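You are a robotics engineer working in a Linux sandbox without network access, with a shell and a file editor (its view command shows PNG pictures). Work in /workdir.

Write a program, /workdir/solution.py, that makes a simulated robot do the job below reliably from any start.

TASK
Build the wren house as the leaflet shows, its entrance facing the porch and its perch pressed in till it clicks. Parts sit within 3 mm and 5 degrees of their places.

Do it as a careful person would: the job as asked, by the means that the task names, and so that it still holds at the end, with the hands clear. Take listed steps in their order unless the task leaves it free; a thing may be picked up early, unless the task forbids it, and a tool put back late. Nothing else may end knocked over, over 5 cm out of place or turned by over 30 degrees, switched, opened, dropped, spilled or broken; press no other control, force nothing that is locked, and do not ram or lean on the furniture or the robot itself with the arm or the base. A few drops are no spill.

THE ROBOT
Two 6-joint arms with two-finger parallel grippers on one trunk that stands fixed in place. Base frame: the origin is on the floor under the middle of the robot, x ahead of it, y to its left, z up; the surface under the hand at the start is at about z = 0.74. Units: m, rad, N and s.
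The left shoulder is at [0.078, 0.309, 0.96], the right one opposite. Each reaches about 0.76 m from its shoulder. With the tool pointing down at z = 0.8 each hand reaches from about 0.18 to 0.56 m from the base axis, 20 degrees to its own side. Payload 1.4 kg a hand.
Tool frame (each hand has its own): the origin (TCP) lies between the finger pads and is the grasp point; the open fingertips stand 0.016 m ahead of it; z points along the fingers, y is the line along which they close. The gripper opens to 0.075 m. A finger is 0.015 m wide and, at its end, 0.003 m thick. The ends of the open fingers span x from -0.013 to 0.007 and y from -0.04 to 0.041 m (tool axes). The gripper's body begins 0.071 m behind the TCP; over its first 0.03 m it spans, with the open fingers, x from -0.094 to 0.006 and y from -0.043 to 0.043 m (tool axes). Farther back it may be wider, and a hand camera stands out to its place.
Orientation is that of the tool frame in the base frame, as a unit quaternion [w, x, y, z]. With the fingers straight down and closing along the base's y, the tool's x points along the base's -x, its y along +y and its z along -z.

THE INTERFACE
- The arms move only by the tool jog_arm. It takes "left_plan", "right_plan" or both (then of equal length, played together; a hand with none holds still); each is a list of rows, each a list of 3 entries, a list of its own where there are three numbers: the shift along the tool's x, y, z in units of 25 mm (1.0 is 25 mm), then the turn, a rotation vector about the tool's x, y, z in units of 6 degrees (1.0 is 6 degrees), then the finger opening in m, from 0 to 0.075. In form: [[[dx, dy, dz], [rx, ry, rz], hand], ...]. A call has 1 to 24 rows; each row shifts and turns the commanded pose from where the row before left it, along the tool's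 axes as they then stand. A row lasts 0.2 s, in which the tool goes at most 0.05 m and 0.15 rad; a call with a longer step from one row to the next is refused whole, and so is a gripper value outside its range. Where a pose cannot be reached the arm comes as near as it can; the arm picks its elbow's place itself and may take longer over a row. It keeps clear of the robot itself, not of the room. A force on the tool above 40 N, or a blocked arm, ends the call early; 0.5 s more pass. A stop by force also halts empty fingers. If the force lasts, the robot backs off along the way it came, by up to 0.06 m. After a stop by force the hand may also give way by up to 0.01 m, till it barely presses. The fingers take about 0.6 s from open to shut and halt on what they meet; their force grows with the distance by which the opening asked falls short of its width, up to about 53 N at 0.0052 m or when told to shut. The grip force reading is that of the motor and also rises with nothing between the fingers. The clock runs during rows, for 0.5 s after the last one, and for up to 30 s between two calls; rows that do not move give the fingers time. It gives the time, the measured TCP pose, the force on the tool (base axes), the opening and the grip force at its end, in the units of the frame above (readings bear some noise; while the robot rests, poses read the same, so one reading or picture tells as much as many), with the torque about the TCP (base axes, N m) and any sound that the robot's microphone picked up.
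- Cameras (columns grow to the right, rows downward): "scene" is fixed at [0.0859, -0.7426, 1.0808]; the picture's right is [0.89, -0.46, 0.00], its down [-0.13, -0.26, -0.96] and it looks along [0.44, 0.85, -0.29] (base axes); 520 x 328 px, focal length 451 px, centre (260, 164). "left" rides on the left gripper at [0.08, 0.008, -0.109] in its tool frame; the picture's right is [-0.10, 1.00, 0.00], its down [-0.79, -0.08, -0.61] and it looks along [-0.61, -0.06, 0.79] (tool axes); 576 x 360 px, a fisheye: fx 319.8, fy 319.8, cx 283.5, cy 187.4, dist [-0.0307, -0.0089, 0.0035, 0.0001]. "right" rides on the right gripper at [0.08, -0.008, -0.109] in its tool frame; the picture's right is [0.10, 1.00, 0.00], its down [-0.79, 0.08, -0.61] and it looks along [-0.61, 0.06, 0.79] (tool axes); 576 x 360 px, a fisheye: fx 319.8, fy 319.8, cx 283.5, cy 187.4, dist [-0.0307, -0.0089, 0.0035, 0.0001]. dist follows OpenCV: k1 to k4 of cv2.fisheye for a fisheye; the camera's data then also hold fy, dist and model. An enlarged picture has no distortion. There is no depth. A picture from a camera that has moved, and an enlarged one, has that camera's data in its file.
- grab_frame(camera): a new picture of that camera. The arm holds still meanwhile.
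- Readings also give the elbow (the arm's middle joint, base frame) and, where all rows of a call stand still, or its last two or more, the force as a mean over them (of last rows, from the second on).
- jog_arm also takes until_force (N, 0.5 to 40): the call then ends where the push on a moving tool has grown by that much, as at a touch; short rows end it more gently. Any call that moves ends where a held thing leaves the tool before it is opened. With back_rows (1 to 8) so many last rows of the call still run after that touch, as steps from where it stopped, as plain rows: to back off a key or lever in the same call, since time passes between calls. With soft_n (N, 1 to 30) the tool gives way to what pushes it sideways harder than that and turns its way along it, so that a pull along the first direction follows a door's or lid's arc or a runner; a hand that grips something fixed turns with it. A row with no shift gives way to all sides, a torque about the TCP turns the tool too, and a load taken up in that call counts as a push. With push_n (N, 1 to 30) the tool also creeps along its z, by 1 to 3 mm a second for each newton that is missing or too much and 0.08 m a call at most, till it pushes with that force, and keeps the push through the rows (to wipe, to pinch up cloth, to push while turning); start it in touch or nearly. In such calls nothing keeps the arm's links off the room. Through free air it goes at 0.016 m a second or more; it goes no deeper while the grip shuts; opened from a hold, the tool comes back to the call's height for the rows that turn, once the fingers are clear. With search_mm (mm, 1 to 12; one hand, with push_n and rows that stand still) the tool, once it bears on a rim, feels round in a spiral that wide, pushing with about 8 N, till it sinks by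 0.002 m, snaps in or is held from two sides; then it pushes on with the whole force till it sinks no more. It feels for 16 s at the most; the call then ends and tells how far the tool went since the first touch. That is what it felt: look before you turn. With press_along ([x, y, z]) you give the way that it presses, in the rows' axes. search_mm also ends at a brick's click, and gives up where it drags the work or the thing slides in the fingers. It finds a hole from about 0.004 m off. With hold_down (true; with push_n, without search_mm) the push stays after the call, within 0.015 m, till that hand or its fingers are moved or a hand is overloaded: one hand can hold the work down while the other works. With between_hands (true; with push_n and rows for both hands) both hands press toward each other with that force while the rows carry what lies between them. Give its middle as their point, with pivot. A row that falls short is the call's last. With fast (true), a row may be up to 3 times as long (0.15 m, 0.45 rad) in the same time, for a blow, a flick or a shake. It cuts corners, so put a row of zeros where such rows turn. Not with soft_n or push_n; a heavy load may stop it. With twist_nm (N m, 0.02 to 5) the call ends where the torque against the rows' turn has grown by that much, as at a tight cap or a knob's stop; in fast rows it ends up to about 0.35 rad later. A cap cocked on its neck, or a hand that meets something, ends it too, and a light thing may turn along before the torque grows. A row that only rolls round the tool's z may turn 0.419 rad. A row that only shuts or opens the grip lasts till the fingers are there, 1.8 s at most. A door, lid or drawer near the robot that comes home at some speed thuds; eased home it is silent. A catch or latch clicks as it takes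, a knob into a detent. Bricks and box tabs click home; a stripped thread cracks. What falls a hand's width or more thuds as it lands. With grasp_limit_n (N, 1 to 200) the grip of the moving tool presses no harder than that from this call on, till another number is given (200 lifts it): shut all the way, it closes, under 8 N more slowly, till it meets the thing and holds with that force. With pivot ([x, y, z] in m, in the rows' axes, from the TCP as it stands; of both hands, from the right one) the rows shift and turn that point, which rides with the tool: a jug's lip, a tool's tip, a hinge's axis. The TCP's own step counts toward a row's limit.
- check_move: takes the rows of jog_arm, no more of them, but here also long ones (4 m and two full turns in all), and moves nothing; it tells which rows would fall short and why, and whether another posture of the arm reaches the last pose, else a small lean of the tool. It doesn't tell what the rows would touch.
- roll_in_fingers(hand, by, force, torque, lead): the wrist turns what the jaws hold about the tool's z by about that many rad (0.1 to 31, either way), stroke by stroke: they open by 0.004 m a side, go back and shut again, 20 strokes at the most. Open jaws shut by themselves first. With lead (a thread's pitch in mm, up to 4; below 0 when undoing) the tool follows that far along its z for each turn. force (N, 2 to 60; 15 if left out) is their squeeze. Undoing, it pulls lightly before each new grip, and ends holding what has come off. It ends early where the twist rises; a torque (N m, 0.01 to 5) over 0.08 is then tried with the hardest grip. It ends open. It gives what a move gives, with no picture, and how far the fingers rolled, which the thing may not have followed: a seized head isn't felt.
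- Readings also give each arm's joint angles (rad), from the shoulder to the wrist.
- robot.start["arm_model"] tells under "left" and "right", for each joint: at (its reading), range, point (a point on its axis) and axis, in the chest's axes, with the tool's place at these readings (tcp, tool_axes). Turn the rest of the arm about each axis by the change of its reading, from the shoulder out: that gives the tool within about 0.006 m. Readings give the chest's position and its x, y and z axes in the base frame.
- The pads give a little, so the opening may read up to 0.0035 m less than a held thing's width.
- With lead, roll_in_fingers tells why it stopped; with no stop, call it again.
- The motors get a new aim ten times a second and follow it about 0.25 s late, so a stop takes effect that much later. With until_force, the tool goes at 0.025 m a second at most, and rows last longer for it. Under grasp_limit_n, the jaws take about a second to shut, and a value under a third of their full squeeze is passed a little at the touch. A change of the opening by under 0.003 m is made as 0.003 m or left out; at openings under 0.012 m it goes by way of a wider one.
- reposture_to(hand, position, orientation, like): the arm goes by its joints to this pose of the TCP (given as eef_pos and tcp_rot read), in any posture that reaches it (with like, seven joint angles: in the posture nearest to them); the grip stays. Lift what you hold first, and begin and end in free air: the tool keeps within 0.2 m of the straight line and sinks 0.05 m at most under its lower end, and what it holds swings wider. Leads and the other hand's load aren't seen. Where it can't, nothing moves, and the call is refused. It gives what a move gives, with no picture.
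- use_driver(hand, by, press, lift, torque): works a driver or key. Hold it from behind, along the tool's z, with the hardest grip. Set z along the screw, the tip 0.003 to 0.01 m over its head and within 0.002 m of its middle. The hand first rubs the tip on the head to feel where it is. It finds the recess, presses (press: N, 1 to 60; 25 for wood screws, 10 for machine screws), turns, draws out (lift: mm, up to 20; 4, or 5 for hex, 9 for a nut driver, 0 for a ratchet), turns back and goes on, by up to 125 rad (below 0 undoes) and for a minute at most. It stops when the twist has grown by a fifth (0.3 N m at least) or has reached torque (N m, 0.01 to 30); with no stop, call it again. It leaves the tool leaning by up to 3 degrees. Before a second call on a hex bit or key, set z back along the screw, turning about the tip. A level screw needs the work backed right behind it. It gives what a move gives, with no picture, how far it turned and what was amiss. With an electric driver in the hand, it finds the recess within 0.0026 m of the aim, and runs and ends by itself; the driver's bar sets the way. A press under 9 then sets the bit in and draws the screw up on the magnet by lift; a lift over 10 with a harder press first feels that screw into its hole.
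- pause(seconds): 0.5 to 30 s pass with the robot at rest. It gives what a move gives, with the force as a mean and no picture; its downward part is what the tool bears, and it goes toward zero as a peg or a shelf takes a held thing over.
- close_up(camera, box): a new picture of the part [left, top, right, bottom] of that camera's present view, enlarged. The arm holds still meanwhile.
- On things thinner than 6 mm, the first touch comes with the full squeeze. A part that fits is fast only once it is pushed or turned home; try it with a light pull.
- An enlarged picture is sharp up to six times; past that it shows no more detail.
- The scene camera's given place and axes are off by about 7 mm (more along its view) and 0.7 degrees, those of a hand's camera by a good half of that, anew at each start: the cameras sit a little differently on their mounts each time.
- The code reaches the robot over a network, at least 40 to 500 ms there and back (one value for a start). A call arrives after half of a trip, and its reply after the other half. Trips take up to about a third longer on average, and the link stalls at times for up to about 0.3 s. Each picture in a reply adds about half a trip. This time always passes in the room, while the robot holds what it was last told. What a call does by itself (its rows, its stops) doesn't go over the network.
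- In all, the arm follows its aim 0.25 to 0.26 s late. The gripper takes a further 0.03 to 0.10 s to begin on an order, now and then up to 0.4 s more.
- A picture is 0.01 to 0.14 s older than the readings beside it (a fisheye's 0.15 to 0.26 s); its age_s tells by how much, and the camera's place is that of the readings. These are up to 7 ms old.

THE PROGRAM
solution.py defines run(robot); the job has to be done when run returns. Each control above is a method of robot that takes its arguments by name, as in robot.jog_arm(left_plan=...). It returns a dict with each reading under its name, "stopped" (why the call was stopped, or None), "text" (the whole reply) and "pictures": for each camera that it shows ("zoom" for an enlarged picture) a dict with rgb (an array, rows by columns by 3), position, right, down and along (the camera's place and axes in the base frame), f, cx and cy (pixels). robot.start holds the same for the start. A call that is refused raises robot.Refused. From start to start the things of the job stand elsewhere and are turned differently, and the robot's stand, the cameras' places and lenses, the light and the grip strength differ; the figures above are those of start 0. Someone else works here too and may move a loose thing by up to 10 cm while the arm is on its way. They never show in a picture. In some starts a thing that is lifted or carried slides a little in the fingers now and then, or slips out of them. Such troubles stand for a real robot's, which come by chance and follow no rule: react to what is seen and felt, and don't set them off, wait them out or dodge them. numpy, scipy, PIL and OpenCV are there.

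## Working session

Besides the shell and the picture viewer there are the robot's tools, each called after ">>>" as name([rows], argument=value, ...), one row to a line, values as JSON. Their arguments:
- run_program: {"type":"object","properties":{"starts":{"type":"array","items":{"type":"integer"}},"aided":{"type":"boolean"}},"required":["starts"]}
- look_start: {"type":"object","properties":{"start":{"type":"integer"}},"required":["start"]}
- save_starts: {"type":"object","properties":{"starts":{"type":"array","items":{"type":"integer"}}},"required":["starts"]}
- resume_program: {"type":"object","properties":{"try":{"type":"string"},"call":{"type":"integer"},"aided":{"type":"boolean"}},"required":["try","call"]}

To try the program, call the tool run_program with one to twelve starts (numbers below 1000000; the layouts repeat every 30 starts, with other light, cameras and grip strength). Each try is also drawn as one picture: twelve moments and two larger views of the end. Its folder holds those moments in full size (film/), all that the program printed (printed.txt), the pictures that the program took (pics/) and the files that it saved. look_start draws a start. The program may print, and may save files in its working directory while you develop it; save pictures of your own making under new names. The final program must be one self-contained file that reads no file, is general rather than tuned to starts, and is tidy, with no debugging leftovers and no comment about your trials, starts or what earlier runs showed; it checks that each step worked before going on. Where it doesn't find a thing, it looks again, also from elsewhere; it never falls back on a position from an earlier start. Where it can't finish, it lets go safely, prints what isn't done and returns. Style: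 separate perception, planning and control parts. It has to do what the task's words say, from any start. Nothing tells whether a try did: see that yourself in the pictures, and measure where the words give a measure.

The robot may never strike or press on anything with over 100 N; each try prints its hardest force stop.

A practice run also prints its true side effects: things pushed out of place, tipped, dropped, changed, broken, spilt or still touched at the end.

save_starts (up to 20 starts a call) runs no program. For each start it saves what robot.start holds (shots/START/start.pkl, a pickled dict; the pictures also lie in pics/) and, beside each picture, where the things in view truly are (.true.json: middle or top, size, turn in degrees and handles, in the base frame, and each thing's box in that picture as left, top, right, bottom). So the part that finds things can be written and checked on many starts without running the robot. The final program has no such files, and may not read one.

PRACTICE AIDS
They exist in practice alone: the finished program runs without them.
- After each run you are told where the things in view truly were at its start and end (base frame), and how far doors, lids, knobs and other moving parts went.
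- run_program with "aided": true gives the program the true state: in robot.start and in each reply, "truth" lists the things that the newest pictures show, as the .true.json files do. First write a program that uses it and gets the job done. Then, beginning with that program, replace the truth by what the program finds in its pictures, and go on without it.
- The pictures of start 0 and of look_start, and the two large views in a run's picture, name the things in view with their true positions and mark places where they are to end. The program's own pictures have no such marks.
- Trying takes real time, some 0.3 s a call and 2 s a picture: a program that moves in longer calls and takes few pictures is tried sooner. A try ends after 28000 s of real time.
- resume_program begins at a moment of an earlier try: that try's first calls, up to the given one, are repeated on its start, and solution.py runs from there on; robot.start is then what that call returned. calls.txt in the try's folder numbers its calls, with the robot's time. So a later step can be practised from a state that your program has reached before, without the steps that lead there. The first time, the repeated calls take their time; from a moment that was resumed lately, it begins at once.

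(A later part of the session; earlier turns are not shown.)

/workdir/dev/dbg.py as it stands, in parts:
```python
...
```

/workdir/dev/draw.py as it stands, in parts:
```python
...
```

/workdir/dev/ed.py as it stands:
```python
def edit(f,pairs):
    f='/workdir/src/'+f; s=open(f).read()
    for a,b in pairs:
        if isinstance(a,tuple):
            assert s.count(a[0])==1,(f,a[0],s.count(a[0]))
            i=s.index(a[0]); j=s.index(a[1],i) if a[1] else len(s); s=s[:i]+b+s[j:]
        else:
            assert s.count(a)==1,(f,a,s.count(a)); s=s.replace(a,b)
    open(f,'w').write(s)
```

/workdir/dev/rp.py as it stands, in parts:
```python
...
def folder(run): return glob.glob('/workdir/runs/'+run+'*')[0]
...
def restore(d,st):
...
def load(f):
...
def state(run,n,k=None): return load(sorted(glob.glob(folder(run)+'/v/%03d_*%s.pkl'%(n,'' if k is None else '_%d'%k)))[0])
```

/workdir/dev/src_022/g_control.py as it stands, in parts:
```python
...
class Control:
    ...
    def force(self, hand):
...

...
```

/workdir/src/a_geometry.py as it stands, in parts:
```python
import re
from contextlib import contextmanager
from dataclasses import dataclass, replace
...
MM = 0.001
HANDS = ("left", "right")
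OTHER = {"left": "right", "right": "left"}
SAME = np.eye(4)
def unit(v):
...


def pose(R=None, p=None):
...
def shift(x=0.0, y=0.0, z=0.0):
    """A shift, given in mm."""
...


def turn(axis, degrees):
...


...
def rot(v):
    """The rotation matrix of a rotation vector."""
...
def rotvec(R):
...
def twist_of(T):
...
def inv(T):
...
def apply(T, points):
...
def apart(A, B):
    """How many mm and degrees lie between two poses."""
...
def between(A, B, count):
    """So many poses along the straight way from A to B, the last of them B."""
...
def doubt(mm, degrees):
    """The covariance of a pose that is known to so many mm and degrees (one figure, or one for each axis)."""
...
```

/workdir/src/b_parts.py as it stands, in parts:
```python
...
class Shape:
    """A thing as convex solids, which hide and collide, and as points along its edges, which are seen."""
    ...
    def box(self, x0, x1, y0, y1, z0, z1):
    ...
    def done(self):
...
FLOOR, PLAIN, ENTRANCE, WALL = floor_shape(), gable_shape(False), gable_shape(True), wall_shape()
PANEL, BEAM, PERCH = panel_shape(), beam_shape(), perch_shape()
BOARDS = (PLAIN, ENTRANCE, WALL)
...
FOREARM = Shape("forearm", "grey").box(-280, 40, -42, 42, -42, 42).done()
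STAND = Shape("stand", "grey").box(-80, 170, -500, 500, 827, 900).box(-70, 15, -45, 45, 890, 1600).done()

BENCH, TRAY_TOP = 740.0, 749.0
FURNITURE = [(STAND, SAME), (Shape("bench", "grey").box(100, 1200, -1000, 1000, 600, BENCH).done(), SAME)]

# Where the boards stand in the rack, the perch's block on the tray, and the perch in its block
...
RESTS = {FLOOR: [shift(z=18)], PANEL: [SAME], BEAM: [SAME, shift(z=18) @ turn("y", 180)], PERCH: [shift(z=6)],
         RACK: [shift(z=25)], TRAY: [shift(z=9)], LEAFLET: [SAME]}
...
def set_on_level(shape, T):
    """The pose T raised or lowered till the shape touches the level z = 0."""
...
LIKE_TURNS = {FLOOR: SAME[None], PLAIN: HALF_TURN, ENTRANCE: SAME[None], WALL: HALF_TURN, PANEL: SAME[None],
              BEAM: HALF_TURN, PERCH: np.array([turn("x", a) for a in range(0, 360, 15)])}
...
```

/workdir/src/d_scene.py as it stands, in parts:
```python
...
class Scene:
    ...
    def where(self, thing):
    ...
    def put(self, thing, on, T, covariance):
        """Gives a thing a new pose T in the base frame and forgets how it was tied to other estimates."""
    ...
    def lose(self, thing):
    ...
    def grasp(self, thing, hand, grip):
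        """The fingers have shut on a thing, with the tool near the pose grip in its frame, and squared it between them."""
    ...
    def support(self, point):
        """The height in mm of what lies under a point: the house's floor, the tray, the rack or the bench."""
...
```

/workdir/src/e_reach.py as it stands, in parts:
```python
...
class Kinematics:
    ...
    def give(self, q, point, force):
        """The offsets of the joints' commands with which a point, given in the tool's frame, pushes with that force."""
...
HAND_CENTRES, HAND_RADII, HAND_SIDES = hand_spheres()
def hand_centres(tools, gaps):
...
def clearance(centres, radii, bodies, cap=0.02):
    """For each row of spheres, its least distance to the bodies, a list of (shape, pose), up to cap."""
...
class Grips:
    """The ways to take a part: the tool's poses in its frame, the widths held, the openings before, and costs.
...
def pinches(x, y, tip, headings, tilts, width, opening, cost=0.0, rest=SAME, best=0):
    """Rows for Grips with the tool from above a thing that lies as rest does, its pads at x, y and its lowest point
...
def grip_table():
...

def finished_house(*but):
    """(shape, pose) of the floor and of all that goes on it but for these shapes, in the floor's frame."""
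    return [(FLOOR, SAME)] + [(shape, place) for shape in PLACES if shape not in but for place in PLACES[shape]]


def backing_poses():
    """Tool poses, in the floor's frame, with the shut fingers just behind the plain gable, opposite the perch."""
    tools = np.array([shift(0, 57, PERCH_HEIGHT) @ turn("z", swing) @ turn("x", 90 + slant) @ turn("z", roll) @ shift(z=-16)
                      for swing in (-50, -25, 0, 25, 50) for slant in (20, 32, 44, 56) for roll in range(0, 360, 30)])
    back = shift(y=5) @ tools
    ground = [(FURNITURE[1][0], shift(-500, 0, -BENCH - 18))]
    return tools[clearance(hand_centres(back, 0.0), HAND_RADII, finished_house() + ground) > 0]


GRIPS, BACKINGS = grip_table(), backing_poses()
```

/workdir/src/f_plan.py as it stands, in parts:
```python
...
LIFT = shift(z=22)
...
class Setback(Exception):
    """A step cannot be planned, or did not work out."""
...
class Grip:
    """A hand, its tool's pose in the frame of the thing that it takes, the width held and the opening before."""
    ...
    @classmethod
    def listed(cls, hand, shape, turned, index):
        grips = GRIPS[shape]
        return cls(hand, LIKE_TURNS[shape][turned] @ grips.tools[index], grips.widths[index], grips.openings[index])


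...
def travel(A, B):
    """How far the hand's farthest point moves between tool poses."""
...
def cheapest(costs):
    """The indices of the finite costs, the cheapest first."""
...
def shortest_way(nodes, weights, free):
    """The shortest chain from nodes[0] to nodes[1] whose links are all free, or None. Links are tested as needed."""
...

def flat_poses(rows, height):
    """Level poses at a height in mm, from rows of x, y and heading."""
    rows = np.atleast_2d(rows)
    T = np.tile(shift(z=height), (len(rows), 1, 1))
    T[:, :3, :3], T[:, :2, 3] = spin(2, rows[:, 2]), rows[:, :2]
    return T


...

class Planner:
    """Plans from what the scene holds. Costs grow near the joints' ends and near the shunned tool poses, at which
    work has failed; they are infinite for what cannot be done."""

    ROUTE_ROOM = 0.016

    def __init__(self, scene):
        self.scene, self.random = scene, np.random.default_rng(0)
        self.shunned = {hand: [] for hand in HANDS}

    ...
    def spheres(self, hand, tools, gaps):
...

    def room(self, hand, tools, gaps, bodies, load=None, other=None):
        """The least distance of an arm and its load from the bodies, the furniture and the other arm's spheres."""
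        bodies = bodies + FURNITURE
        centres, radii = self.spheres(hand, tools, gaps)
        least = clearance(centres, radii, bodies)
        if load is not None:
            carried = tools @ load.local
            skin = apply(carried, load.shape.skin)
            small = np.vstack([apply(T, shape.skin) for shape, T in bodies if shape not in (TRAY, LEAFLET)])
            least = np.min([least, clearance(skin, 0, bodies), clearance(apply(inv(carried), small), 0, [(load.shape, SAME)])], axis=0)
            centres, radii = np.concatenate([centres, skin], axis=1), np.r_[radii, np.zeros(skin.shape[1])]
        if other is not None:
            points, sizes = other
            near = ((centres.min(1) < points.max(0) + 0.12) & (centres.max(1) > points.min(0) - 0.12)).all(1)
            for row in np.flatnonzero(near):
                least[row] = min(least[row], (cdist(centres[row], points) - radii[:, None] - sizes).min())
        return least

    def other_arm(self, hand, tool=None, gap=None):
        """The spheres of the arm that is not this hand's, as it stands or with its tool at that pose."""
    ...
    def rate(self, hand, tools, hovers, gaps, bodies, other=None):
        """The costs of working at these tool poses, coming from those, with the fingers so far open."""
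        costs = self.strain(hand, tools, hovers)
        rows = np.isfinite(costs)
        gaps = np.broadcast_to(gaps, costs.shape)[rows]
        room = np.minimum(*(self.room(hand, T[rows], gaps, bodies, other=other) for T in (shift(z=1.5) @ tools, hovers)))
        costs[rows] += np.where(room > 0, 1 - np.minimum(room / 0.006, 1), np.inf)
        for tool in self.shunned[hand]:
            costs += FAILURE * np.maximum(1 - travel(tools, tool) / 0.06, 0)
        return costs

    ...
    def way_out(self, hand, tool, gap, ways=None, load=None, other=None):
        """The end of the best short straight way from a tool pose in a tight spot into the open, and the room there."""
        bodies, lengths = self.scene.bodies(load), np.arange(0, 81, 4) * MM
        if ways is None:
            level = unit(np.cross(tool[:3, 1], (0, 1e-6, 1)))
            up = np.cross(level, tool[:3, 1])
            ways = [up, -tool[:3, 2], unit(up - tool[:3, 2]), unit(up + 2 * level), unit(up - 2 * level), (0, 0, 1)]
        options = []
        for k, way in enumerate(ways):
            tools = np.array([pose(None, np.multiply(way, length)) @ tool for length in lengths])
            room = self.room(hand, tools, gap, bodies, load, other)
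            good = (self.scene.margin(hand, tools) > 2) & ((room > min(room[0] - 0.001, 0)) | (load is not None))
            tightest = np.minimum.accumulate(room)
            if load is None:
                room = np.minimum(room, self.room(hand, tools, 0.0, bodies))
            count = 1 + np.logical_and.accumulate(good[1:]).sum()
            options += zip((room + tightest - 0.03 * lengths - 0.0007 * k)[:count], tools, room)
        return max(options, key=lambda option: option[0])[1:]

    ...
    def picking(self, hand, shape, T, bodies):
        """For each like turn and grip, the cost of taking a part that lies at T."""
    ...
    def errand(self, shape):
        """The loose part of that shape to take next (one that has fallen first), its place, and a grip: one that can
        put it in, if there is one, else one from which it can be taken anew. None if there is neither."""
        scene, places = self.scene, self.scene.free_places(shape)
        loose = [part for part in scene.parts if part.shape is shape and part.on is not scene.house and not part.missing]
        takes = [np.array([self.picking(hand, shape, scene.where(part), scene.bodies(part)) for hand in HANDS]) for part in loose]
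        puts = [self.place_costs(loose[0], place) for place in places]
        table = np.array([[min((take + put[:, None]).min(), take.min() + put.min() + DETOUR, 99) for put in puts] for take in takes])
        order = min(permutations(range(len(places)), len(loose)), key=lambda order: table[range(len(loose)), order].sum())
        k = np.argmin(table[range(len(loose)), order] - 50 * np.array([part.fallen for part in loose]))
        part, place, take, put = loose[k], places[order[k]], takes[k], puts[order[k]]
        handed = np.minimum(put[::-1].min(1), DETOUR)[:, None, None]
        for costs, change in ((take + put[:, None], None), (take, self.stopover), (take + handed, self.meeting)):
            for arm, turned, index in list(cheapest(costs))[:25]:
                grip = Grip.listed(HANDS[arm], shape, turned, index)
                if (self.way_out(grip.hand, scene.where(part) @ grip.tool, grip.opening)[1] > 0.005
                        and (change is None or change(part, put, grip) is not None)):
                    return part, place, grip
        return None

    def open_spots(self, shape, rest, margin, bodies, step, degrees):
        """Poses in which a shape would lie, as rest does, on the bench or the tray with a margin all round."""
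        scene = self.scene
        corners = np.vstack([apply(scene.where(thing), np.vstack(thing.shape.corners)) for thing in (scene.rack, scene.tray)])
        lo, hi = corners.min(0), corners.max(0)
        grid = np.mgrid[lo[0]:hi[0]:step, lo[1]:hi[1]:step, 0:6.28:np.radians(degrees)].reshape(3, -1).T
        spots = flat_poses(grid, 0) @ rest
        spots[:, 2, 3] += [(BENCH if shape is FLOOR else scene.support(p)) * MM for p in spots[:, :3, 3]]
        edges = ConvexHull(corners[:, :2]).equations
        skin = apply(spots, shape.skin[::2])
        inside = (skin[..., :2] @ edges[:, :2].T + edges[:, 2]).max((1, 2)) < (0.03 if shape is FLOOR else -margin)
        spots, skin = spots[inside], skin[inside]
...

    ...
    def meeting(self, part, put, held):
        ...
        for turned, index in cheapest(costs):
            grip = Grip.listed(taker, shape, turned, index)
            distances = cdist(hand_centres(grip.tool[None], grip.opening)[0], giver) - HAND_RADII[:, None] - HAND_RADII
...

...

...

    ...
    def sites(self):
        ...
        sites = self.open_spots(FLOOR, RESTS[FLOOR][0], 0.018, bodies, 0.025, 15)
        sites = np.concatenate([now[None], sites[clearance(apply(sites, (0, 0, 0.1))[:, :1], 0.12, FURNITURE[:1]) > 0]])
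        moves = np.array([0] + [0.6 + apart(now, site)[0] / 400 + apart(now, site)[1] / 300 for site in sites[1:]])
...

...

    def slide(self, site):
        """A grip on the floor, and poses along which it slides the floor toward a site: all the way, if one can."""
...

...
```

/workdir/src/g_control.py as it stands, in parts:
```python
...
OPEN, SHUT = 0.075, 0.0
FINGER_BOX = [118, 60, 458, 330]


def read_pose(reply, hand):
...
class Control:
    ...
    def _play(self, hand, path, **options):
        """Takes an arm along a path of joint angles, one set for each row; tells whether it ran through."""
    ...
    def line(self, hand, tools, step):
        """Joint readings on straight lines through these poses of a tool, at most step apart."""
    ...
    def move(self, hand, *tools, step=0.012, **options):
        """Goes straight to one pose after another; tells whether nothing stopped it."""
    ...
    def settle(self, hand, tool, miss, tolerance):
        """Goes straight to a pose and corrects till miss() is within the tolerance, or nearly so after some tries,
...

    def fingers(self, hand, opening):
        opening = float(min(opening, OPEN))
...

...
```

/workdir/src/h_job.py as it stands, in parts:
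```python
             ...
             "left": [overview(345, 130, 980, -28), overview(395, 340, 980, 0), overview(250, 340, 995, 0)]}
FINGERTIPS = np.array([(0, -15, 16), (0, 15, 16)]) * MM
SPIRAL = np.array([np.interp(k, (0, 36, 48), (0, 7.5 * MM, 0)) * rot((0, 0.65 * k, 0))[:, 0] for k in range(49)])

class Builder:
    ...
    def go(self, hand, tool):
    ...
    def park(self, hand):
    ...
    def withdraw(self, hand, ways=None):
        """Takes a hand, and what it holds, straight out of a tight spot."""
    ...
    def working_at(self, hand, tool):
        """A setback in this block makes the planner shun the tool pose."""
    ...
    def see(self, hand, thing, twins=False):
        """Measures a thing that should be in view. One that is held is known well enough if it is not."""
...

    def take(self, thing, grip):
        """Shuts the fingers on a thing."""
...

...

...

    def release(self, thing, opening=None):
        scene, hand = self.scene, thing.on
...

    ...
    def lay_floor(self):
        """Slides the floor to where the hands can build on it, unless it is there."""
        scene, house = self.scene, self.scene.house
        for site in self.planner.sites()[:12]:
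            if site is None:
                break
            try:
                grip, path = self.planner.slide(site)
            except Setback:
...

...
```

```bash
cd /workdir; cp -r src dev/src_035; cd dev; cat > t.py <<'E'
from ed import edit
edit('b_parts.py',[
('''STAND = Shape("stand", "grey").box(-80, 170, -500, 500, 827, 900).box(-70, 15, -45, 45, 890, 1600).done()
''','''STAND = Shape("stand", "grey").box(-92, 158, -500, 500, 827, 900).box(-82, 3, -45, 45, 890, 1600).done()
WORKTOP = Shape("bench", "grey").box(100, 1200, -1000, 1000, 600, 740).done()
'''),
('''FURNITURE = [(STAND, SAME), (Shape("bench", "grey").box(100, 1200, -1000, 1000, 600, BENCH).done(), SAME)]
''','''
# The arms keep farther from the robot's stand unless the work is close to it
FURNITURE, BARE_FURNITURE = ([(STAND, shift(x=spare)), (WORKTOP, SAME)] for spare in (12, 0))
'''),
])
edit('e_reach.py',[
('''def finished_house(*but):''','''def drag_table():
    """Grips that only set both fingertips on top of a lying part."""
    rests = {PANEL: RESTS[PANEL], BEAM: RESTS[BEAM], **{board: RESTS[board] @ shift(z=-48) for board in BOARDS}}
    tops = {PANEL: 8, BEAM: 18}
    return {shape: Grips(shape, [row for rest in rests[shape] for row in pinches(
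        0, 0, tops.get(shape, 10) + 1.5, range(0, 360, 30 if shape in BOARDS else 180), (-45, -25, -5, 15), 44, 44, 0, rest)])
        for shape in rests}


def finished_house(*but):'''),
('GRIPS, BACKINGS = grip_table(), backing_poses()','GRIPS, DRAGS, BACKINGS = grip_table(), drag_table(), backing_poses()'),
('    ground = [(FURNITURE[1][0], shift(-500, 0, -BENCH - 18))]','    ground = [(WORKTOP, shift(-500, 0, -BENCH - 18))]'),
])
edit('f_plan.py',[
('''    def listed(cls, hand, shape, turned, index):
        grips = GRIPS[shape]
        return cls(hand, LIKE_TURNS[shape][turned] @ grips.tools[index], grips.widths[index], grips.openings[index])
''','''    def listed(cls, hand, grips, index, turned=SAME):
        return cls(hand, turned @ grips.tools[index], grips.widths[index], grips.openings[index])
'''),
('''def flat_poses(rows, height):
    """Level poses at a height in mm, from rows of x, y and heading."""
    rows = np.atleast_2d(rows)
    T = np.tile(shift(z=height), (len(rows), 1, 1))
''','''def flat_poses(rows):
    """Level poses from rows of x, y and heading."""
    rows = np.atleast_2d(rows)
    T = np.tile(SAME, (len(rows), 1, 1))
'''),
('spots = flat_poses(grid, 0) @ rest','spots = flat_poses(grid) @ rest'),
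('''    def room(self, hand, tools, gaps, bodies, load=None, other=None):
        """The least distance of an arm and its load from the bodies, the furniture and the other arm's spheres."""
        bodies = bodies + FURNITURE
''','''    def room(self, hand, tools, gaps, bodies, load=None, other=None, furniture=FURNITURE):
        """The least distance of an arm and its load from the bodies, the furniture and the other arm's spheres."""
        bodies = bodies + furniture
'''),
('''        room = np.minimum(*(self.room(hand, T[rows], gaps, bodies, other=other) for T in (shift(z=1.5) @ tools, hovers)))
        costs[rows] += np.where(room > 0, 1 - np.minimum(room / 0.006, 1), np.inf)
''','''        room = np.minimum(*(self.room(hand, T[rows], gaps, bodies, None, other, BARE_FURNITURE)
                            for T in (shift(z=1.5) @ tools, hovers)))
        spare = clearance(hand_centres(tools[rows], gaps), HAND_RADII, FURNITURE[:1], 0.006)
        costs[rows] += np.where(room > 0, 1 - np.minimum(room / 0.006, 1), np.inf) + (1 - spare / 0.006) ** 2
'''),
('grip = Grip.listed(HANDS[arm], shape, turned, index)','grip = Grip.listed(HANDS[arm], GRIPS[shape], index, LIKE_TURNS[shape][turned])'),
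('grip = Grip.listed(taker, shape, turned, index)','grip = Grip.listed(taker, grips, index, LIKE_TURNS[shape][turned])'),
(('    def slide(self, site):',None),'''    # ---- sliding things

    def slide(self, thing, site, grips, margin):
        """One of these grips on a thing, and poses along which it slides the thing toward a site (all the way, if one
        can) with a margin round it."""
        scene = self.scene
        now, bodies = scene.where(thing), scene.bodies(thing)
        start = np.r_[apply(now, thing.shape.middle)[:2], 0]
        ends = np.array([start, np.r_[apply(site, thing.shape.middle)[:2], rotvec(site @ inv(now))[2]]])
        centred = pose(None, -start) @ now

        def room(rows):
            return clearance(apply(shift(z=3) @ flat_poses(rows) @ centred, thing.shape.skin), 0, bodies)

        def steps(a, b):
            return np.linspace(a, b, 2 + int(np.linalg.norm((b - a) * [1, 1, 0.12]) / 0.008))

        def free(a, b):
            rows = steps(a, b)
            need = room(start) - 0.001 + 0.1 * np.linalg.norm((rows - start) * [1, 1, 0.1], axis=1)
            return (room(rows) >= np.minimum(need, margin)).all()

        rows = start + self.random.random((300, 1)) * (ends[1] - start) + self.random.normal(size=(300, 3)) * [0.03, 0.04, 0.3]
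        way = shortest_way(np.vstack([ends, rows[room(rows) > 1.2 * margin][:60]]), [1, 1, 0.1], free)
        if way is None:
            raise Setback(f"there is no free way for the {thing.shape.name}")
        path = flat_poses(np.vstack([start] + [steps(a, b)[1:] for a, b in zip(way, way[1:])])) @ centred
        tools, options = path[:, None] @ grips.tools, []
        for hand in HANDS:
            costs = np.maximum.accumulate(self.rate(hand, tools, LIFT @ tools, grips.openings, bodies))
            for index in np.flatnonzero(np.isfinite(costs[1])):
                count = np.isfinite(costs[:, index]).sum()
                options.append((-count, grips.costs[index] + costs[0, index] + costs[count - 1, index], hand, index))
        if not options:
            raise Setback(f"no hand can slide the {thing.shape.name}")
        count, _, hand, index = min(options)
        return Grip.listed(hand, grips, index), path[1:-count]

    def drag(self, part):
        """A slide, under the fingertips, of a part that cannot be taken to a spot nearby where many grips can take it."""
        shape, now, bodies = part.shape, self.scene.where(part), self.scene.bodies(part)
        rest = set_on_level(shape, turn("z", self.random.uniform(0, 30)) @ pose(now[:3, :3]) @ pose(None, -shape.middle))
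        sites = self.open_spots(shape, rest, 0.008, bodies, 0.02, 30)
        moves = np.linalg.norm(apply(sites, shape.middle)[:, 0] - apply(now, shape.middle), axis=1)
        moves += np.array([apart(now, site)[1] for site in sites]) / 1500
        nearest = np.argsort(np.where(sites[:, 2, 3] < now[2, 3] + 0.006, moves, np.inf))[:240]
        choice = np.array([sum(np.exp(-self.picking(hand, shape, site, bodies) + Grips.RESCUE).clip(0, 1).sum() for hand in HANDS)
                           for site in sites[nearest]])
        best = None
        for k, in list(cheapest(np.where(choice > 0, 12 * moves[nearest] - np.log(choice + 1e-9), np.inf)))[:10]:
            try:
                grip, path = self.slide(part, sites[nearest[k]], DRAGS[shape], 0.002)
            except Setback:
                continue
            if np.linalg.norm((path[-1] - sites[nearest[k]])[:2, 3]) < 0.01:
                return grip, path
            best = best or (grip, path)
        if best is None:
            raise Setback(f"the {shape.name} can be neither taken nor dragged")
        return best
'''),
])
edit('g_control.py',[
('''    def fingers(self, hand, opening):''','''    def wipe(self, hand, tools, newtons):
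        """Leads the fingertips through these poses while they bear down with that force."""
        arm, path = self.scene.arms[hand], self.line(hand, tools, 0.008)
        path = np.vstack([path[[0, 0, 0]], path, path[[-1, -1, -1]]])
        ramp = np.minimum(np.arange(len(path)), np.arange(len(path))[::-1]).clip(0, 3) / 3
        if not self._play(hand, [q + arm.give(q, FINGERTIPS.mean(0), (0, 0, -newtons * share)) for q, share in zip(path, ramp)]):
            raise Setback(f"the {hand} hand was stopped as it dragged: {self.reply['stopped']}")

    def fingers(self, hand, opening):'''),
('''FINGER_BOX = [118, 60, 458, 330]
''','''FINGER_BOX = [118, 60, 458, 330]
FINGERTIPS = np.array([(0, -15, 16), (0, 15, 16)]) * MM
'''),
])
edit('h_job.py',[
('FINGERTIPS = np.array([(0, -15, 16), (0, 15, 16)]) * MM\n',''),
(('    def take(self, thing, grip):','    def release(self'),'''    def reach(self, thing, grip):
        """Brings the open fingers to a grip on a thing. Gives the pose that they came from, or None if the thing
        turned out to lie elsewhere."""
        scene, control, hand = self.scene, self.control, grip.hand

        def miss():
            return np.abs(apply(scene.tool(hand), FINGERTIPS) - apply(scene.where(thing) @ grip.tool, FINGERTIPS)).max()

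        if not thing.held:
            self.park(OTHER[hand])
        planned = scene.where(thing) @ grip.tool
        hover = self.planner.way_out(hand, planned, grip.opening, other=self.planner.other_arm(hand))[0]
        control.fingers(hand, min(scene.gap[hand], grip.opening))
        self.go(hand, hover)
        control.fingers(hand, grip.opening)
        self.see(hand, thing, twins=True)
        tool = scene.where(thing) @ grip.tool
        if travel(planned, tool) > 0.025 or np.linalg.norm((tool - planned)[:3, 3]) > 0.012:
            return None
        hover = tool @ inv(planned) @ hover
        control.move(hand, hover, pose(tool[:3, :3], tool[:3, 3] + 0.005 * unit((hover - tool)[:3, 3])), step=0.01)
        self.see(hand, thing)
        if travel(scene.where(thing) @ grip.tool, tool) > 0.015:
            raise Setback(f"the {thing.shape.name} has been moved")
        control.settle(hand, scene.where(thing) @ grip.tool, miss, 0.001)
        return hover

    def take(self, thing, grip):
        """Shuts the fingers on a thing."""
        scene, control, hand = self.scene, self.control, grip.hand
        with self.working_at(hand, scene.where(thing) @ grip.tool):
            hover = self.reach(thing, grip)
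            if hover is None:
                return
            control.fingers(hand, SHUT)
            if not -0.0035 < scene.gap[hand] - grip.width < 0.002:
                control.fingers(hand, grip.opening)
                control.move(hand, hover)
                if not thing.held:
                    scene.lose(thing)
                raise Setback(f"the fingers missed the {thing.shape.name}")
        scene.grasp(thing, hand, grip.tool)
        self.grip = grip

    def drag(self, part):
        """Drags a part that cannot be taken to where it can."""
        scene, (grip, path) = self.scene, self.planner.drag(part)
        planned = scene.where(part)
        with self.working_at(grip.hand, planned @ grip.tool):
            if self.reach(part, grip) is None:
                return
            path = pose(None, (scene.where(part) - planned)[:3, 3]) @ path
            scene.put(part, None, path[-1], doubt(20, 15))
            part.missing = part.fallen = True
            self.control.wipe(grip.hand, shift(z=-1.5) @ path @ grip.tool, 4)
        self.withdraw(grip.hand)

'''),
('grip, path = self.planner.slide(site)','grip, path = self.planner.slide(house, site, GRIPS[FLOOR], 0.01)'),
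])
E
python t.py; cd ../src; python build.py /tmp/x.py; cd ../dev; cat > t.py <<'E'
from rp import *
import time,re
np.set_printoptions(precision=2,suppress=True,linewidth=200)
sc,views,thing,D=state('035_start253',69)
P=Planner(sc); e=P.errand(BEAM); print(e and (e[2].hand, twist_of(e[2].tool)))
for s,shape in ((2,WALL),(5,PLAIN),(7,BEAM),(8,PLAIN)):
    d=folder('034_start%d'%s); sc=restore(d,pickle.load(open(d+'/end.pkl','rb'))); P=Planner(sc)
    for part in sc.parts:
        if part.shape is shape and part.on is None:
            part.missing=False; t0=time.time()
            print(s,shape.name,sc.where(part)[:3,3],'errand',P.errand(shape) is not None)
            try:
                g,path=P.drag(part); print('   ',g.hand,np.degrees(rotvec(g.tool)),len(path),path[-1][:3,3],apart(path[-1],sc.where(part)),'%.1fs'%(time.time()-t0))
                keep=part.local; part.local=path[-1]; print('    then',P.errand(shape) is not None); part.local=keep
            except Setback as e: print('   ',e,time.time()-t0)
E
python t.py
```

```text
2669 lines
None
2 wall [0.26 0.21 0.75] errand False
    the wall can be neither taken nor dragged 0.5150644779205322
2 wall [0.26 0.05 0.75] errand False
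    left [-89.44  11.77 -11.77] 21 [0.25 0.01 0.75] (np.float64(42.69189953252609), np.float64(68.37448662858888)) 0.6s
    then True
5 plain gable [0.43 0.16 0.76] errand False
    the plain gable can be neither taken nor dragged 1.2346866130828857
7 ridge beam [ 0.22 -0.02  0.76] errand False
    right [ -38.96   -0.   -175.73] 7 [0.23 0.   0.76] (np.float64(21.94810176770749), np.float64(23.63038312678546)) 3.6s
    then True
8 plain gable [0.37 0.08 0.75] errand False
    the plain gable can be neither taken nor dragged 2.4503490924835205
```

```bash
cd /workdir/dev; cat > t.py <<'E'
from rp import *
import time,re
np.set_printoptions(precision=2,suppress=True,linewidth=200)
sc,views,thing,D=state('035_start253',69)
P=Planner(sc); beam=[p for p in sc.parts if p.shape is BEAM][0]; T=sc.where(beam)
for h in HANDS:
    c=P.picking(h,BEAM,T,sc.bodies(beam)); print(h,c[:,:24])
    for turned,index in cheapest(c):
        g=Grip.listed(h,GRIPS[BEAM],index,LIKE_TURNS[BEAM][turned]); o=P.way_out(h,T@g.tool,g.opening); print(turned,index,(o[0]-T@g.tool)[:3,3]*1e3,o[1]*1e3)
for s,shape in ((2,WALL),(5,PLAIN),(8,PLAIN)):
    d=folder('034_start%d'%s); sc=restore(d,pickle.load(open(d+'/end.pkl','rb'))); P=Planner(sc)
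    part=[p for p in sc.parts if p.shape is shape and p.on is None][0]; part.missing=False
    now,bodies=sc.where(part),sc.bodies(part); print(s,now[:3],'room',[(b[0].name,round(1e3*clearance(apply(shift(z=3)@now[None],shape.skin),0,[b])[0],1)) for b in bodies if clearance(apply(shift(z=3)@now[None],shape.skin),0,[b])[0]<0.02])
    sl=P.slide
    def slide(*a):
        try: r=sl(*a); print('  ok'); return r
        except Setback as e: print('  ',a[1][:3,3],e); raise
    P.slide=slide
    os_=P.open_spots
    def osp(*a):
        r=os_(*a); print('  spots',len(r)); return r
    P.open_spots=osp
    try: P.drag(part)
    except Setback: pass
E
python t.py
```

```text
left [[inf inf inf inf inf inf inf inf inf inf inf inf inf inf inf inf inf inf inf inf inf inf inf inf]
 [inf inf inf inf inf inf inf inf inf inf inf inf inf inf inf inf inf inf inf inf inf inf inf inf]]
right [[  inf   inf   inf   inf   inf   inf   inf   inf   inf   inf   inf   inf   inf   inf   inf   inf   inf   inf   inf   inf   inf   inf   inf   inf]
 [  inf   inf   inf   inf   inf 10.03   inf   inf   inf   inf   inf   inf  7.93   inf   inf   inf   inf   inf  6.66  6.48   inf   inf   inf   inf]]
1 19 [ 0. -0. 80.] -2.9139574782570583
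1 18 [0. 0. 0.] -7.74617558402282
1 12 [ 0. -0. 80.] -1.522238367547159
1 5 [ 0. -0. 80.] -4.203155543322697
2 [[ 0.63  0.02  0.78  0.26]
 [ 0.77 -0.08 -0.63  0.21]
 [ 0.05  1.   -0.07  0.75]] room [('floor', np.float64(-0.4)), ('rack', np.float64(-3.7)), ('plain gable', np.float64(14.6))]
  spots 5
   [ 0.37 -0.03  0.77] there is no free way for the wall
   [ 0.32 -0.01  0.77] there is no free way for the wall
   [0.31 0.18 0.75] there is no free way for the wall
   [0.3  0.03 0.77] there is no free way for the wall
   [0.22 0.26 0.78] there is no free way for the wall
5 [[-0.6   0.09  0.8   0.43]
 [ 0.8   0.09  0.59  0.16]
 [-0.01  0.99 -0.13  0.76]] room [('floor', np.float64(-0.3))]
  spots 73
   [0.39 0.17 0.78] there is no free way for the plain gable
   [0.39 0.15 0.78] there is no free way for the plain gable
   [0.39 0.13 0.78] there is no free way for the plain gable
   [0.37 0.17 0.78] there is no free way for the plain gable
   [0.37 0.19 0.78] there is no free way for the plain gable
   [0.37 0.15 0.78] there is no free way for the plain gable
   [0.35 0.19 0.78] there is no free way for the plain gable
   [0.35 0.17 0.78] there is no free way for the plain gable
   [0.36 0.17 0.78] there is no free way for the plain gable
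   [0.36 0.13 0.78] there is no free way for the plain gable
8 [[ 1.   -0.01 -0.07  0.37]
 [ 0.07  0.06  1.    0.08]
 [-0.01 -1.    0.07  0.75]] room [('floor', np.float64(1.3)), ('rack', np.float64(2.0))]
  spots 119
   [0.44 0.12 0.75] there is no free way for the plain gable
   [0.46 0.04 0.75] there is no free way for the plain gable
   [0.48 0.04 0.75] there is no free way for the plain gable
   [0.44 0.09 0.75] there is no free way for the plain gable
   [0.46 0.12 0.75] there is no free way for the plain gable
   [0.46 0.1  0.75] there is no free way for the plain gable
   [0.44 0.07 0.75] there is no free way for the plain gable
   [0.48 0.02 0.75] there is no free way for the plain gable
   [0.49 0.05 0.75] there is no free way for the plain gable
   [0.46 0.09 0.75] there is no free way for the plain gable
```

```bash
cd /workdir/dev; cat > t.py <<'E'
from ed import edit
edit('f_plan.py',[
('''            room = self.room(hand, tools, gap, bodies, load, other)
            good''','''            room = self.room(hand, tools, gap, bodies, load, other, BARE_FURNITURE)
            good'''),
('''                room = np.minimum(room, self.room(hand, tools, 0.0, bodies))
''','''                room = np.minimum(room, self.room(hand, tools, 0.0, bodies, furniture=BARE_FURNITURE))
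'''),
('for p in spots[:, :3, 3]]','for p, in apply(spots, shape.middle)]'),
(('    def slide(self, thing, site, grips, margin):','        def steps(a, b):'),'''    def slide(self, thing, site, grips, margin):
        """One of these grips on a thing, and poses along which it slides the thing toward a site (all the way, if one
        can) with a margin round it. A thing that leans on something comes down from that on the way."""
        scene, shape = self.scene, thing.shape
        now, bodies = scene.where(thing), scene.bodies(thing)
        ends = np.array([np.r_[apply(T, shape.middle)[:2], rotvec(T @ inv(now))[2]] for T in (now, site)])
        start, centred = ends[0], inv(flat_poses(ends[1])[0]) @ site
        level = flat_poses(start)[0] @ centred
        raised = pose(None, (0, 0, (apply(now, shape.skin) - apply(level, shape.skin))[:, 2].max() + 0.003))

        def room(rows):
            return clearance(apply(raised @ flat_poses(rows) @ centred, shape.skin), 0, bodies)

'''),
('''            raise Setback(f"there is no free way for the {thing.shape.name}")
        path = flat_poses(np.vstack([start] + [steps(a, b)[1:] for a, b in zip(way, way[1:])])) @ centred
''','''            raise Setback(f"there is no free way for the {shape.name}")
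        rows = np.vstack([start] + [steps(a, b)[1:] for a, b in zip(way, way[1:])])
        path = flat_poses(rows) @ centred @ between(SAME, inv(level) @ now, len(rows))[::-1]
'''),
('no hand can slide the {thing.shape.name}','no hand can slide the {shape.name}'),
(('        rest = set_on_level(shape, turn("z", self.random.uniform(0, 30)) @ pose(now','        choice = np.array'),'''        rest = max(RESTS[shape], key=lambda rest: rest[2, :3] @ now[2, :3])
        sites = self.open_spots(shape, turn("z", self.random.uniform(0, 30)) @ rest, 0.006, bodies, 0.02, 30)
        shifts = apply(sites, shape.middle)[:, 0] - apply(now, shape.middle)
        moves = np.linalg.norm(shifts, axis=1) + np.array([apart(now, site)[1] for site in sites]) / 1500
        nearest = [k for k, in cheapest(np.where(shifts[:, 2] < 0.004, moves, np.inf))][:240 * (rest[2, :3] @ now[2, :3] > 0.9)]
'''),
])
E
python t.py; cat > t3.py <<'E'
from rp import *
import time,re
np.set_printoptions(precision=2,suppress=True,linewidth=200)
sc,views,thing,D=state('035_start253',69)
P=Planner(sc); e=P.errand(BEAM); print(e and (e[2].hand, twist_of(e[2].tool)))
for s,shape in ((2,WALL),(5,PLAIN),(7,BEAM),(8,PLAIN)):
    d=folder('034_start%d'%s); sc=restore(d,pickle.load(open(d+'/end.pkl','rb'))); P=Planner(sc)
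    for part in sc.parts:
        if part.shape is shape and part.on is None:
            part.missing=False; t0=time.time()
            print(s,shape.name,sc.where(part)[:3,3],'errand',P.errand(shape) is not None)
            try:
                g,path=P.drag(part); print('   ',g.hand,np.degrees(rotvec(g.tool)),len(path),path[-1][:3,3],apart(path[-1],sc.where(part)),'%.1fs'%(time.time()-t0))
                keep=part.local; part.local=path[-1]; print('    then',P.errand(shape) is not None); part.local=keep
            except Setback as e: print('   ',e,time.time()-t0)
E
python t3.py
```

```text
('right', array([-0.  , -0.02,  0.03,  1.98,  1.98, -0.44]))
2 wall [0.26 0.21 0.75] errand FalseTraceback (most recent call last):
  File "/workdir/dev/t3.py", line 13, in <module>
    g,path=P.drag(part); print('   ',g.hand,np.degrees(rotvec(g.tool)),len(path),path[-1][:3,3],apart(path[-1],sc.where(part)),'%.1fs'%(time.time()-t0))
           ~~~~~~^^^^^^
  File "/workdir/src/f_plan.py", line 540, in drag
    sites = self.open_spots(shape, turn("z", self.random.uniform(0, 30)) @ rest, 0.006, bodies, 0.02, 30)
  File "/workdir/src/f_plan.py", line 345, in open_spots
    spots[:, 2, 3] += [(BENCH if shape is FLOOR else scene.support(p)) * MM for p, in apply(spots, shape.middle)]
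                                                                                ^^
ValueError: too many values to unpack (expected 1)
```

```bash
cd /workdir/dev; cat > t.py <<'E'
from ed import edit
edit('f_plan.py',[
('for p, in apply(spots, shape.middle)]','for p, in apply(spots, [shape.middle])]'),
('apply(sites, shape.middle)[:, 0]','apply(sites, [shape.middle])[:, 0]'),
('clearance(apply(sites, (0, 0, 0.1))[:, :1], 0.12','clearance(apply(sites, [(0, 0, 0.1)]), 0.12'),
])
E
python t.py; python t3.py
```

```text
('right', array([-0.  , -0.02,  0.03,  1.98,  1.98, -0.44]))
2 wall [0.26 0.21 0.75] errand False
    the wall can be neither taken nor dragged 0.48263120651245117
2 wall [0.26 0.05 0.75] errand False
    left [-89.44  11.77 -11.77] 11 [ 0.29 -0.03  0.75] (np.float64(85.6844479639943), np.float64(7.861719399251738)) 0.9s
    then True
5 plain gable [0.43 0.16 0.76] errand False
    the plain gable can be neither taken nor dragged 0.3798844814300537
7 ridge beam [ 0.22 -0.02  0.76] errand False
    right [ -38.96   -0.   -175.73] 7 [ 0.23 -0.    0.76] (np.float64(20.950728889990796), np.float64(23.5931045488593)) 2.1s
    then True
8 plain gable [0.37 0.08 0.75] errand False
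    left [  5.45 124.72 124.72] 18 [0.48 0.05 0.75] (np.float64(112.01220249200999), np.float64(15.253960723284013)) 2.2s
    then True
```

```bash
cd /workdir/dev; cat > t.py <<'E'
from rp import *
import time,re
from draw import *
np.set_printoptions(precision=2,suppress=True,linewidth=200)
def top(sc,extra=(),name='/tmp/top.png'):
    im=np.full((700,900,3),235,np.uint8)
    P=lambda p:np.c_[450-p[:,1]*900,700-(p[:,0]-0.08)*900].astype(np.int32)
    for shape,T in sc.bodies()+FURNITURE[:1]:
        for c in shape.corners: cv2.polylines(im,[cv2.convexHull(P(apply(T,c)))],True,(0,0,0),1)
    for shape,T,col in extra:
        for c in shape.corners: cv2.polylines(im,[cv2.convexHull(P(apply(T,c)))],True,col,1)
    return im
ims=[]
for s,shape in ((2,WALL),(5,PLAIN)):
    d=folder('034_start%d'%s); sc=restore(d,pickle.load(open(d+'/end.pkl','rb'))); P=Planner(sc)
    part=[p for p in sc.parts if p.shape is shape and p.on is None][0]; part.missing=False
    sl=P.slide; ex=[(shape,sc.where(part),(0,0,255))]
    def slide(*a):
        ex.append((shape,a[1],(0,160,0)))
        try: r=sl(*a); print('  ok'); return r
        except Setback as e: print('  ',a[1][:3,3],e); raise
    P.slide=slide
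    os_=P.open_spots
    def osp(*a):
        r=os_(*a); print('  spots',len(r)); return r
    P.open_spots=osp
    try: P.drag(part)
    except Setback: pass
    ims.append(top(sc,ex))
cv2.imwrite('/tmp/m.png',np.hstack(ims))
E
python t.py
```

```text
  spots 1
   [0.29 0.17 0.74] there is no free way for the wall
  spots 0
```

View /tmp/m.png

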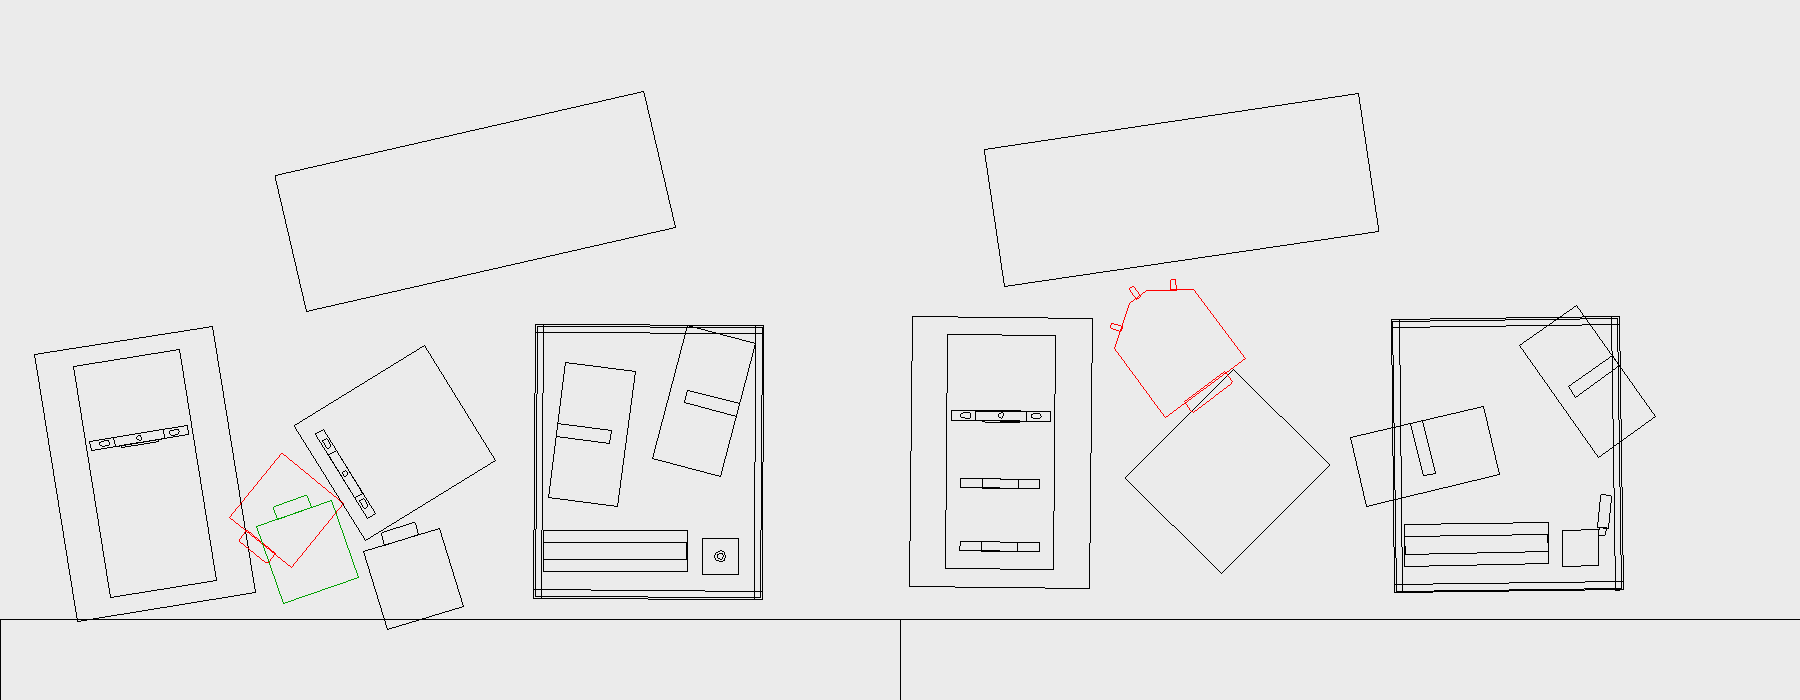

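```bash
cd /workdir/dev; cat > t.py <<'E'
from ed import edit
edit('f_plan.py',[
('''class Planner:
''','''class Sliding:
    """Slides of a lying thing, which comes down on the way if it leans on something. A pose is given by a row: the x
    and y of the thing's middle and its turn from now."""

    def __init__(self, scene, thing, margin):
        self.shape, self.now, self.bodies, self.margin = thing.shape, scene.where(thing), scene.bodies(thing), margin
        self.start, self.height = self.row(self.now), apply(self.now, np.vstack(self.shape.corners))[:, 2].min()
        self.up = max((self.now[:3, :3] @ rest[2, :3] for rest in RESTS[self.shape]), key=lambda up: up[2])
        R = rot(np.cross(self.up, (0, 0, 1))) @ self.now[:3, :3]
        self.leaning = pose(None, -self.start) @ self.now
        self.level = pose(None, (0, 0, self.height)) @ set_on_level(self.shape, pose(R, -R @ self.shape.middle))

    def row(self, T):
        return np.r_[apply(T, self.shape.middle)[:2], rotvec(T @ inv(self.now))[2]]

    def room(self, rows):
        return np.maximum(*(clearance(apply(flat_poses(rows) @ shift(z=3) @ T, self.shape.skin), 0, self.bodies)
                            for T in (self.leaning, self.level)))

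    @staticmethod
    def steps(a, b):
        return np.linspace(a, b, 2 + int(np.linalg.norm((b - a) * [1, 1, 0.12]) / 0.008))

    def free(self, a, b):
        rows = self.steps(a, b)
        need = self.room(self.start) - 0.001 + 0.1 * np.linalg.norm((rows - self.start) * [1, 1, 0.1], axis=1)
        return (self.room(rows) >= np.minimum(need, self.margin)).all()

    def path(self, end, random):
        """Poses from the present one to that of a row, which keep the margin to all else once they have gained it."""
        rows = self.start + random.random((300, 1)) * (end - self.start) + random.normal(size=(300, 3)) * [0.03, 0.04, 0.3]
        way = shortest_way(np.vstack([self.start, end, rows[self.room(rows) > self.margin + 0.002][:60]]), [1, 1, 0.1], self.free)
        if way is None:
            raise Setback(f"there is no free way for the {self.shape.name}")
        rows = np.vstack([self.start] + [self.steps(a, b)[1:] for a, b in zip(way, way[1:])])
        return flat_poses(rows) @ between(self.level, self.leaning, len(rows))[::-1]


class Planner:
'''),
(('    # ---- sliding things',None),'''    # ---- sliding things

    def slide(self, sliding, end, grips):
        """One of these grips, and the poses through which it slides a thing toward an end: all the way, if one can."""
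        path = sliding.path(end, self.random)
        tools, options = path[:, None] @ grips.tools, []
        for hand in HANDS:
            costs = np.maximum.accumulate(self.rate(hand, tools, LIFT @ tools, grips.openings, sliding.bodies))
            for index in np.flatnonzero(np.isfinite(costs[1])):
                count = np.isfinite(costs[:, index]).sum()
                options.append((-count, grips.costs[index] + costs[0, index] + costs[count - 1, index], hand, index))
        if not options:
            raise Setback(f"no hand can slide the {sliding.shape.name}")
        count, _, hand, index = min(options)
        return Grip.listed(hand, grips, index), path[1:-count]

    def drag(self, part):
        """A slide, under the fingertips, of a part that cannot be taken, to a spot nearby where many grips can take it."""
        scene, shape, sliding = self.scene, part.shape, Sliding(self.scene, part, -0.003)
        if shape not in DRAGS or sliding.up[2] < 0.9:
            raise Setback(f"no grip on the {shape.name} leads to its place")
        rows = sliding.start + self.random.normal(size=(1500, 3)) * [0.07, 0.07, 1.0]
        level = np.array([abs(scene.support((x, y, 0)) * MM - sliding.height) < 0.006 for x, y, _ in rows])
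        rows = rows[level & (self.inset(rows[:, :2]) > min(0.04, self.inset(sliding.start[:2]))) & (sliding.room(rows) > 0)][:150]
        choice = np.array([sum(np.exp(Grips.RESCUE - self.picking(hand, shape, T, sliding.bodies)).clip(0, 1).sum() for hand in HANDS)
                           for T in flat_poses(rows) @ sliding.level])
        costs, slides = np.linalg.norm((rows - sliding.start) * [15, 15, 0.7], axis=1) - np.log(choice + 1e-9), []
        for k, in list(cheapest(np.where(choice > 0.05, costs, np.inf)))[:12]:
            with suppress(Setback):
                slides.append(self.slide(sliding, rows[k], DRAGS[shape]))
                if np.linalg.norm(sliding.row(slides[-1][1][-1])[:2] - rows[k, :2]) < 0.005:
                    return slides[-1]
        if not slides:
            raise Setback(f"the {shape.name} can be neither taken nor dragged")
        return slides[0]
'''),
('''    def open_spots(self, shape, rest, margin, bodies, step, degrees):''','''    def inset(self, points):
        """How far points lie inside of the part of the bench that is known to be there: that among the things on it."""
        things = [thing for thing in (self.scene.rack, self.scene.tray, self.scene.leaflet) if thing.local is not None]
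        edges = ConvexHull(np.vstack([apply(thing.local, np.vstack(thing.shape.corners)) for thing in things])[:, :2]).equations
        return -(points @ edges[:, :2].T + edges[:, 2]).max(-1)

    def open_spots(self, shape, rest, margin, bodies, step, degrees):'''),
])
edit('a_geometry.py',[('from contextlib import contextmanager','from contextlib import contextmanager, suppress')])
edit('h_job.py',[
('''        scene, house = self.scene, self.scene.house
        for site in''','''        scene, house = self.scene, self.scene.house
        sliding = Sliding(scene, house, 0.01)
        for site in'''),
('self.planner.slide(house, site, GRIPS[FLOOR], 0.01)','self.planner.slide(sliding, sliding.row(site), GRIPS[FLOOR])'),
])
E
python t.py; python t3.py
```

```text
('right', array([-0.  , -0.02,  0.03,  1.98,  1.98, -0.44]))
2 wall [0.26 0.21 0.75] errand False
    the wall can be neither taken nor dragged 0.1730661392211914
2 wall [0.26 0.05 0.75] errand False
    right [ 13.19  80.18 100.2 ] 6 [0.27 0.03 0.75] (np.float64(26.173142001188673), np.float64(21.70336685370354)) 3.0s
    then False
5 plain gable [0.43 0.16 0.76] errand False
    the plain gable can be neither taken nor dragged 1.680131196975708
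7 ridge beam [ 0.22 -0.02  0.76] errand False
    left [ 0. 15.  0.] 7 [0.25 0.01 0.76] (np.float64(37.61544117158464), np.float64(15.16000072338515)) 1.8s
    then False
8 plain gable [0.37 0.08 0.75] errand False
    left [ -34.94 -113.44 -110.82] 14 [0.3  0.1  0.74] (np.float64(72.50863804117189), np.float64(48.79641176215874)) 1.3s
    then True
```

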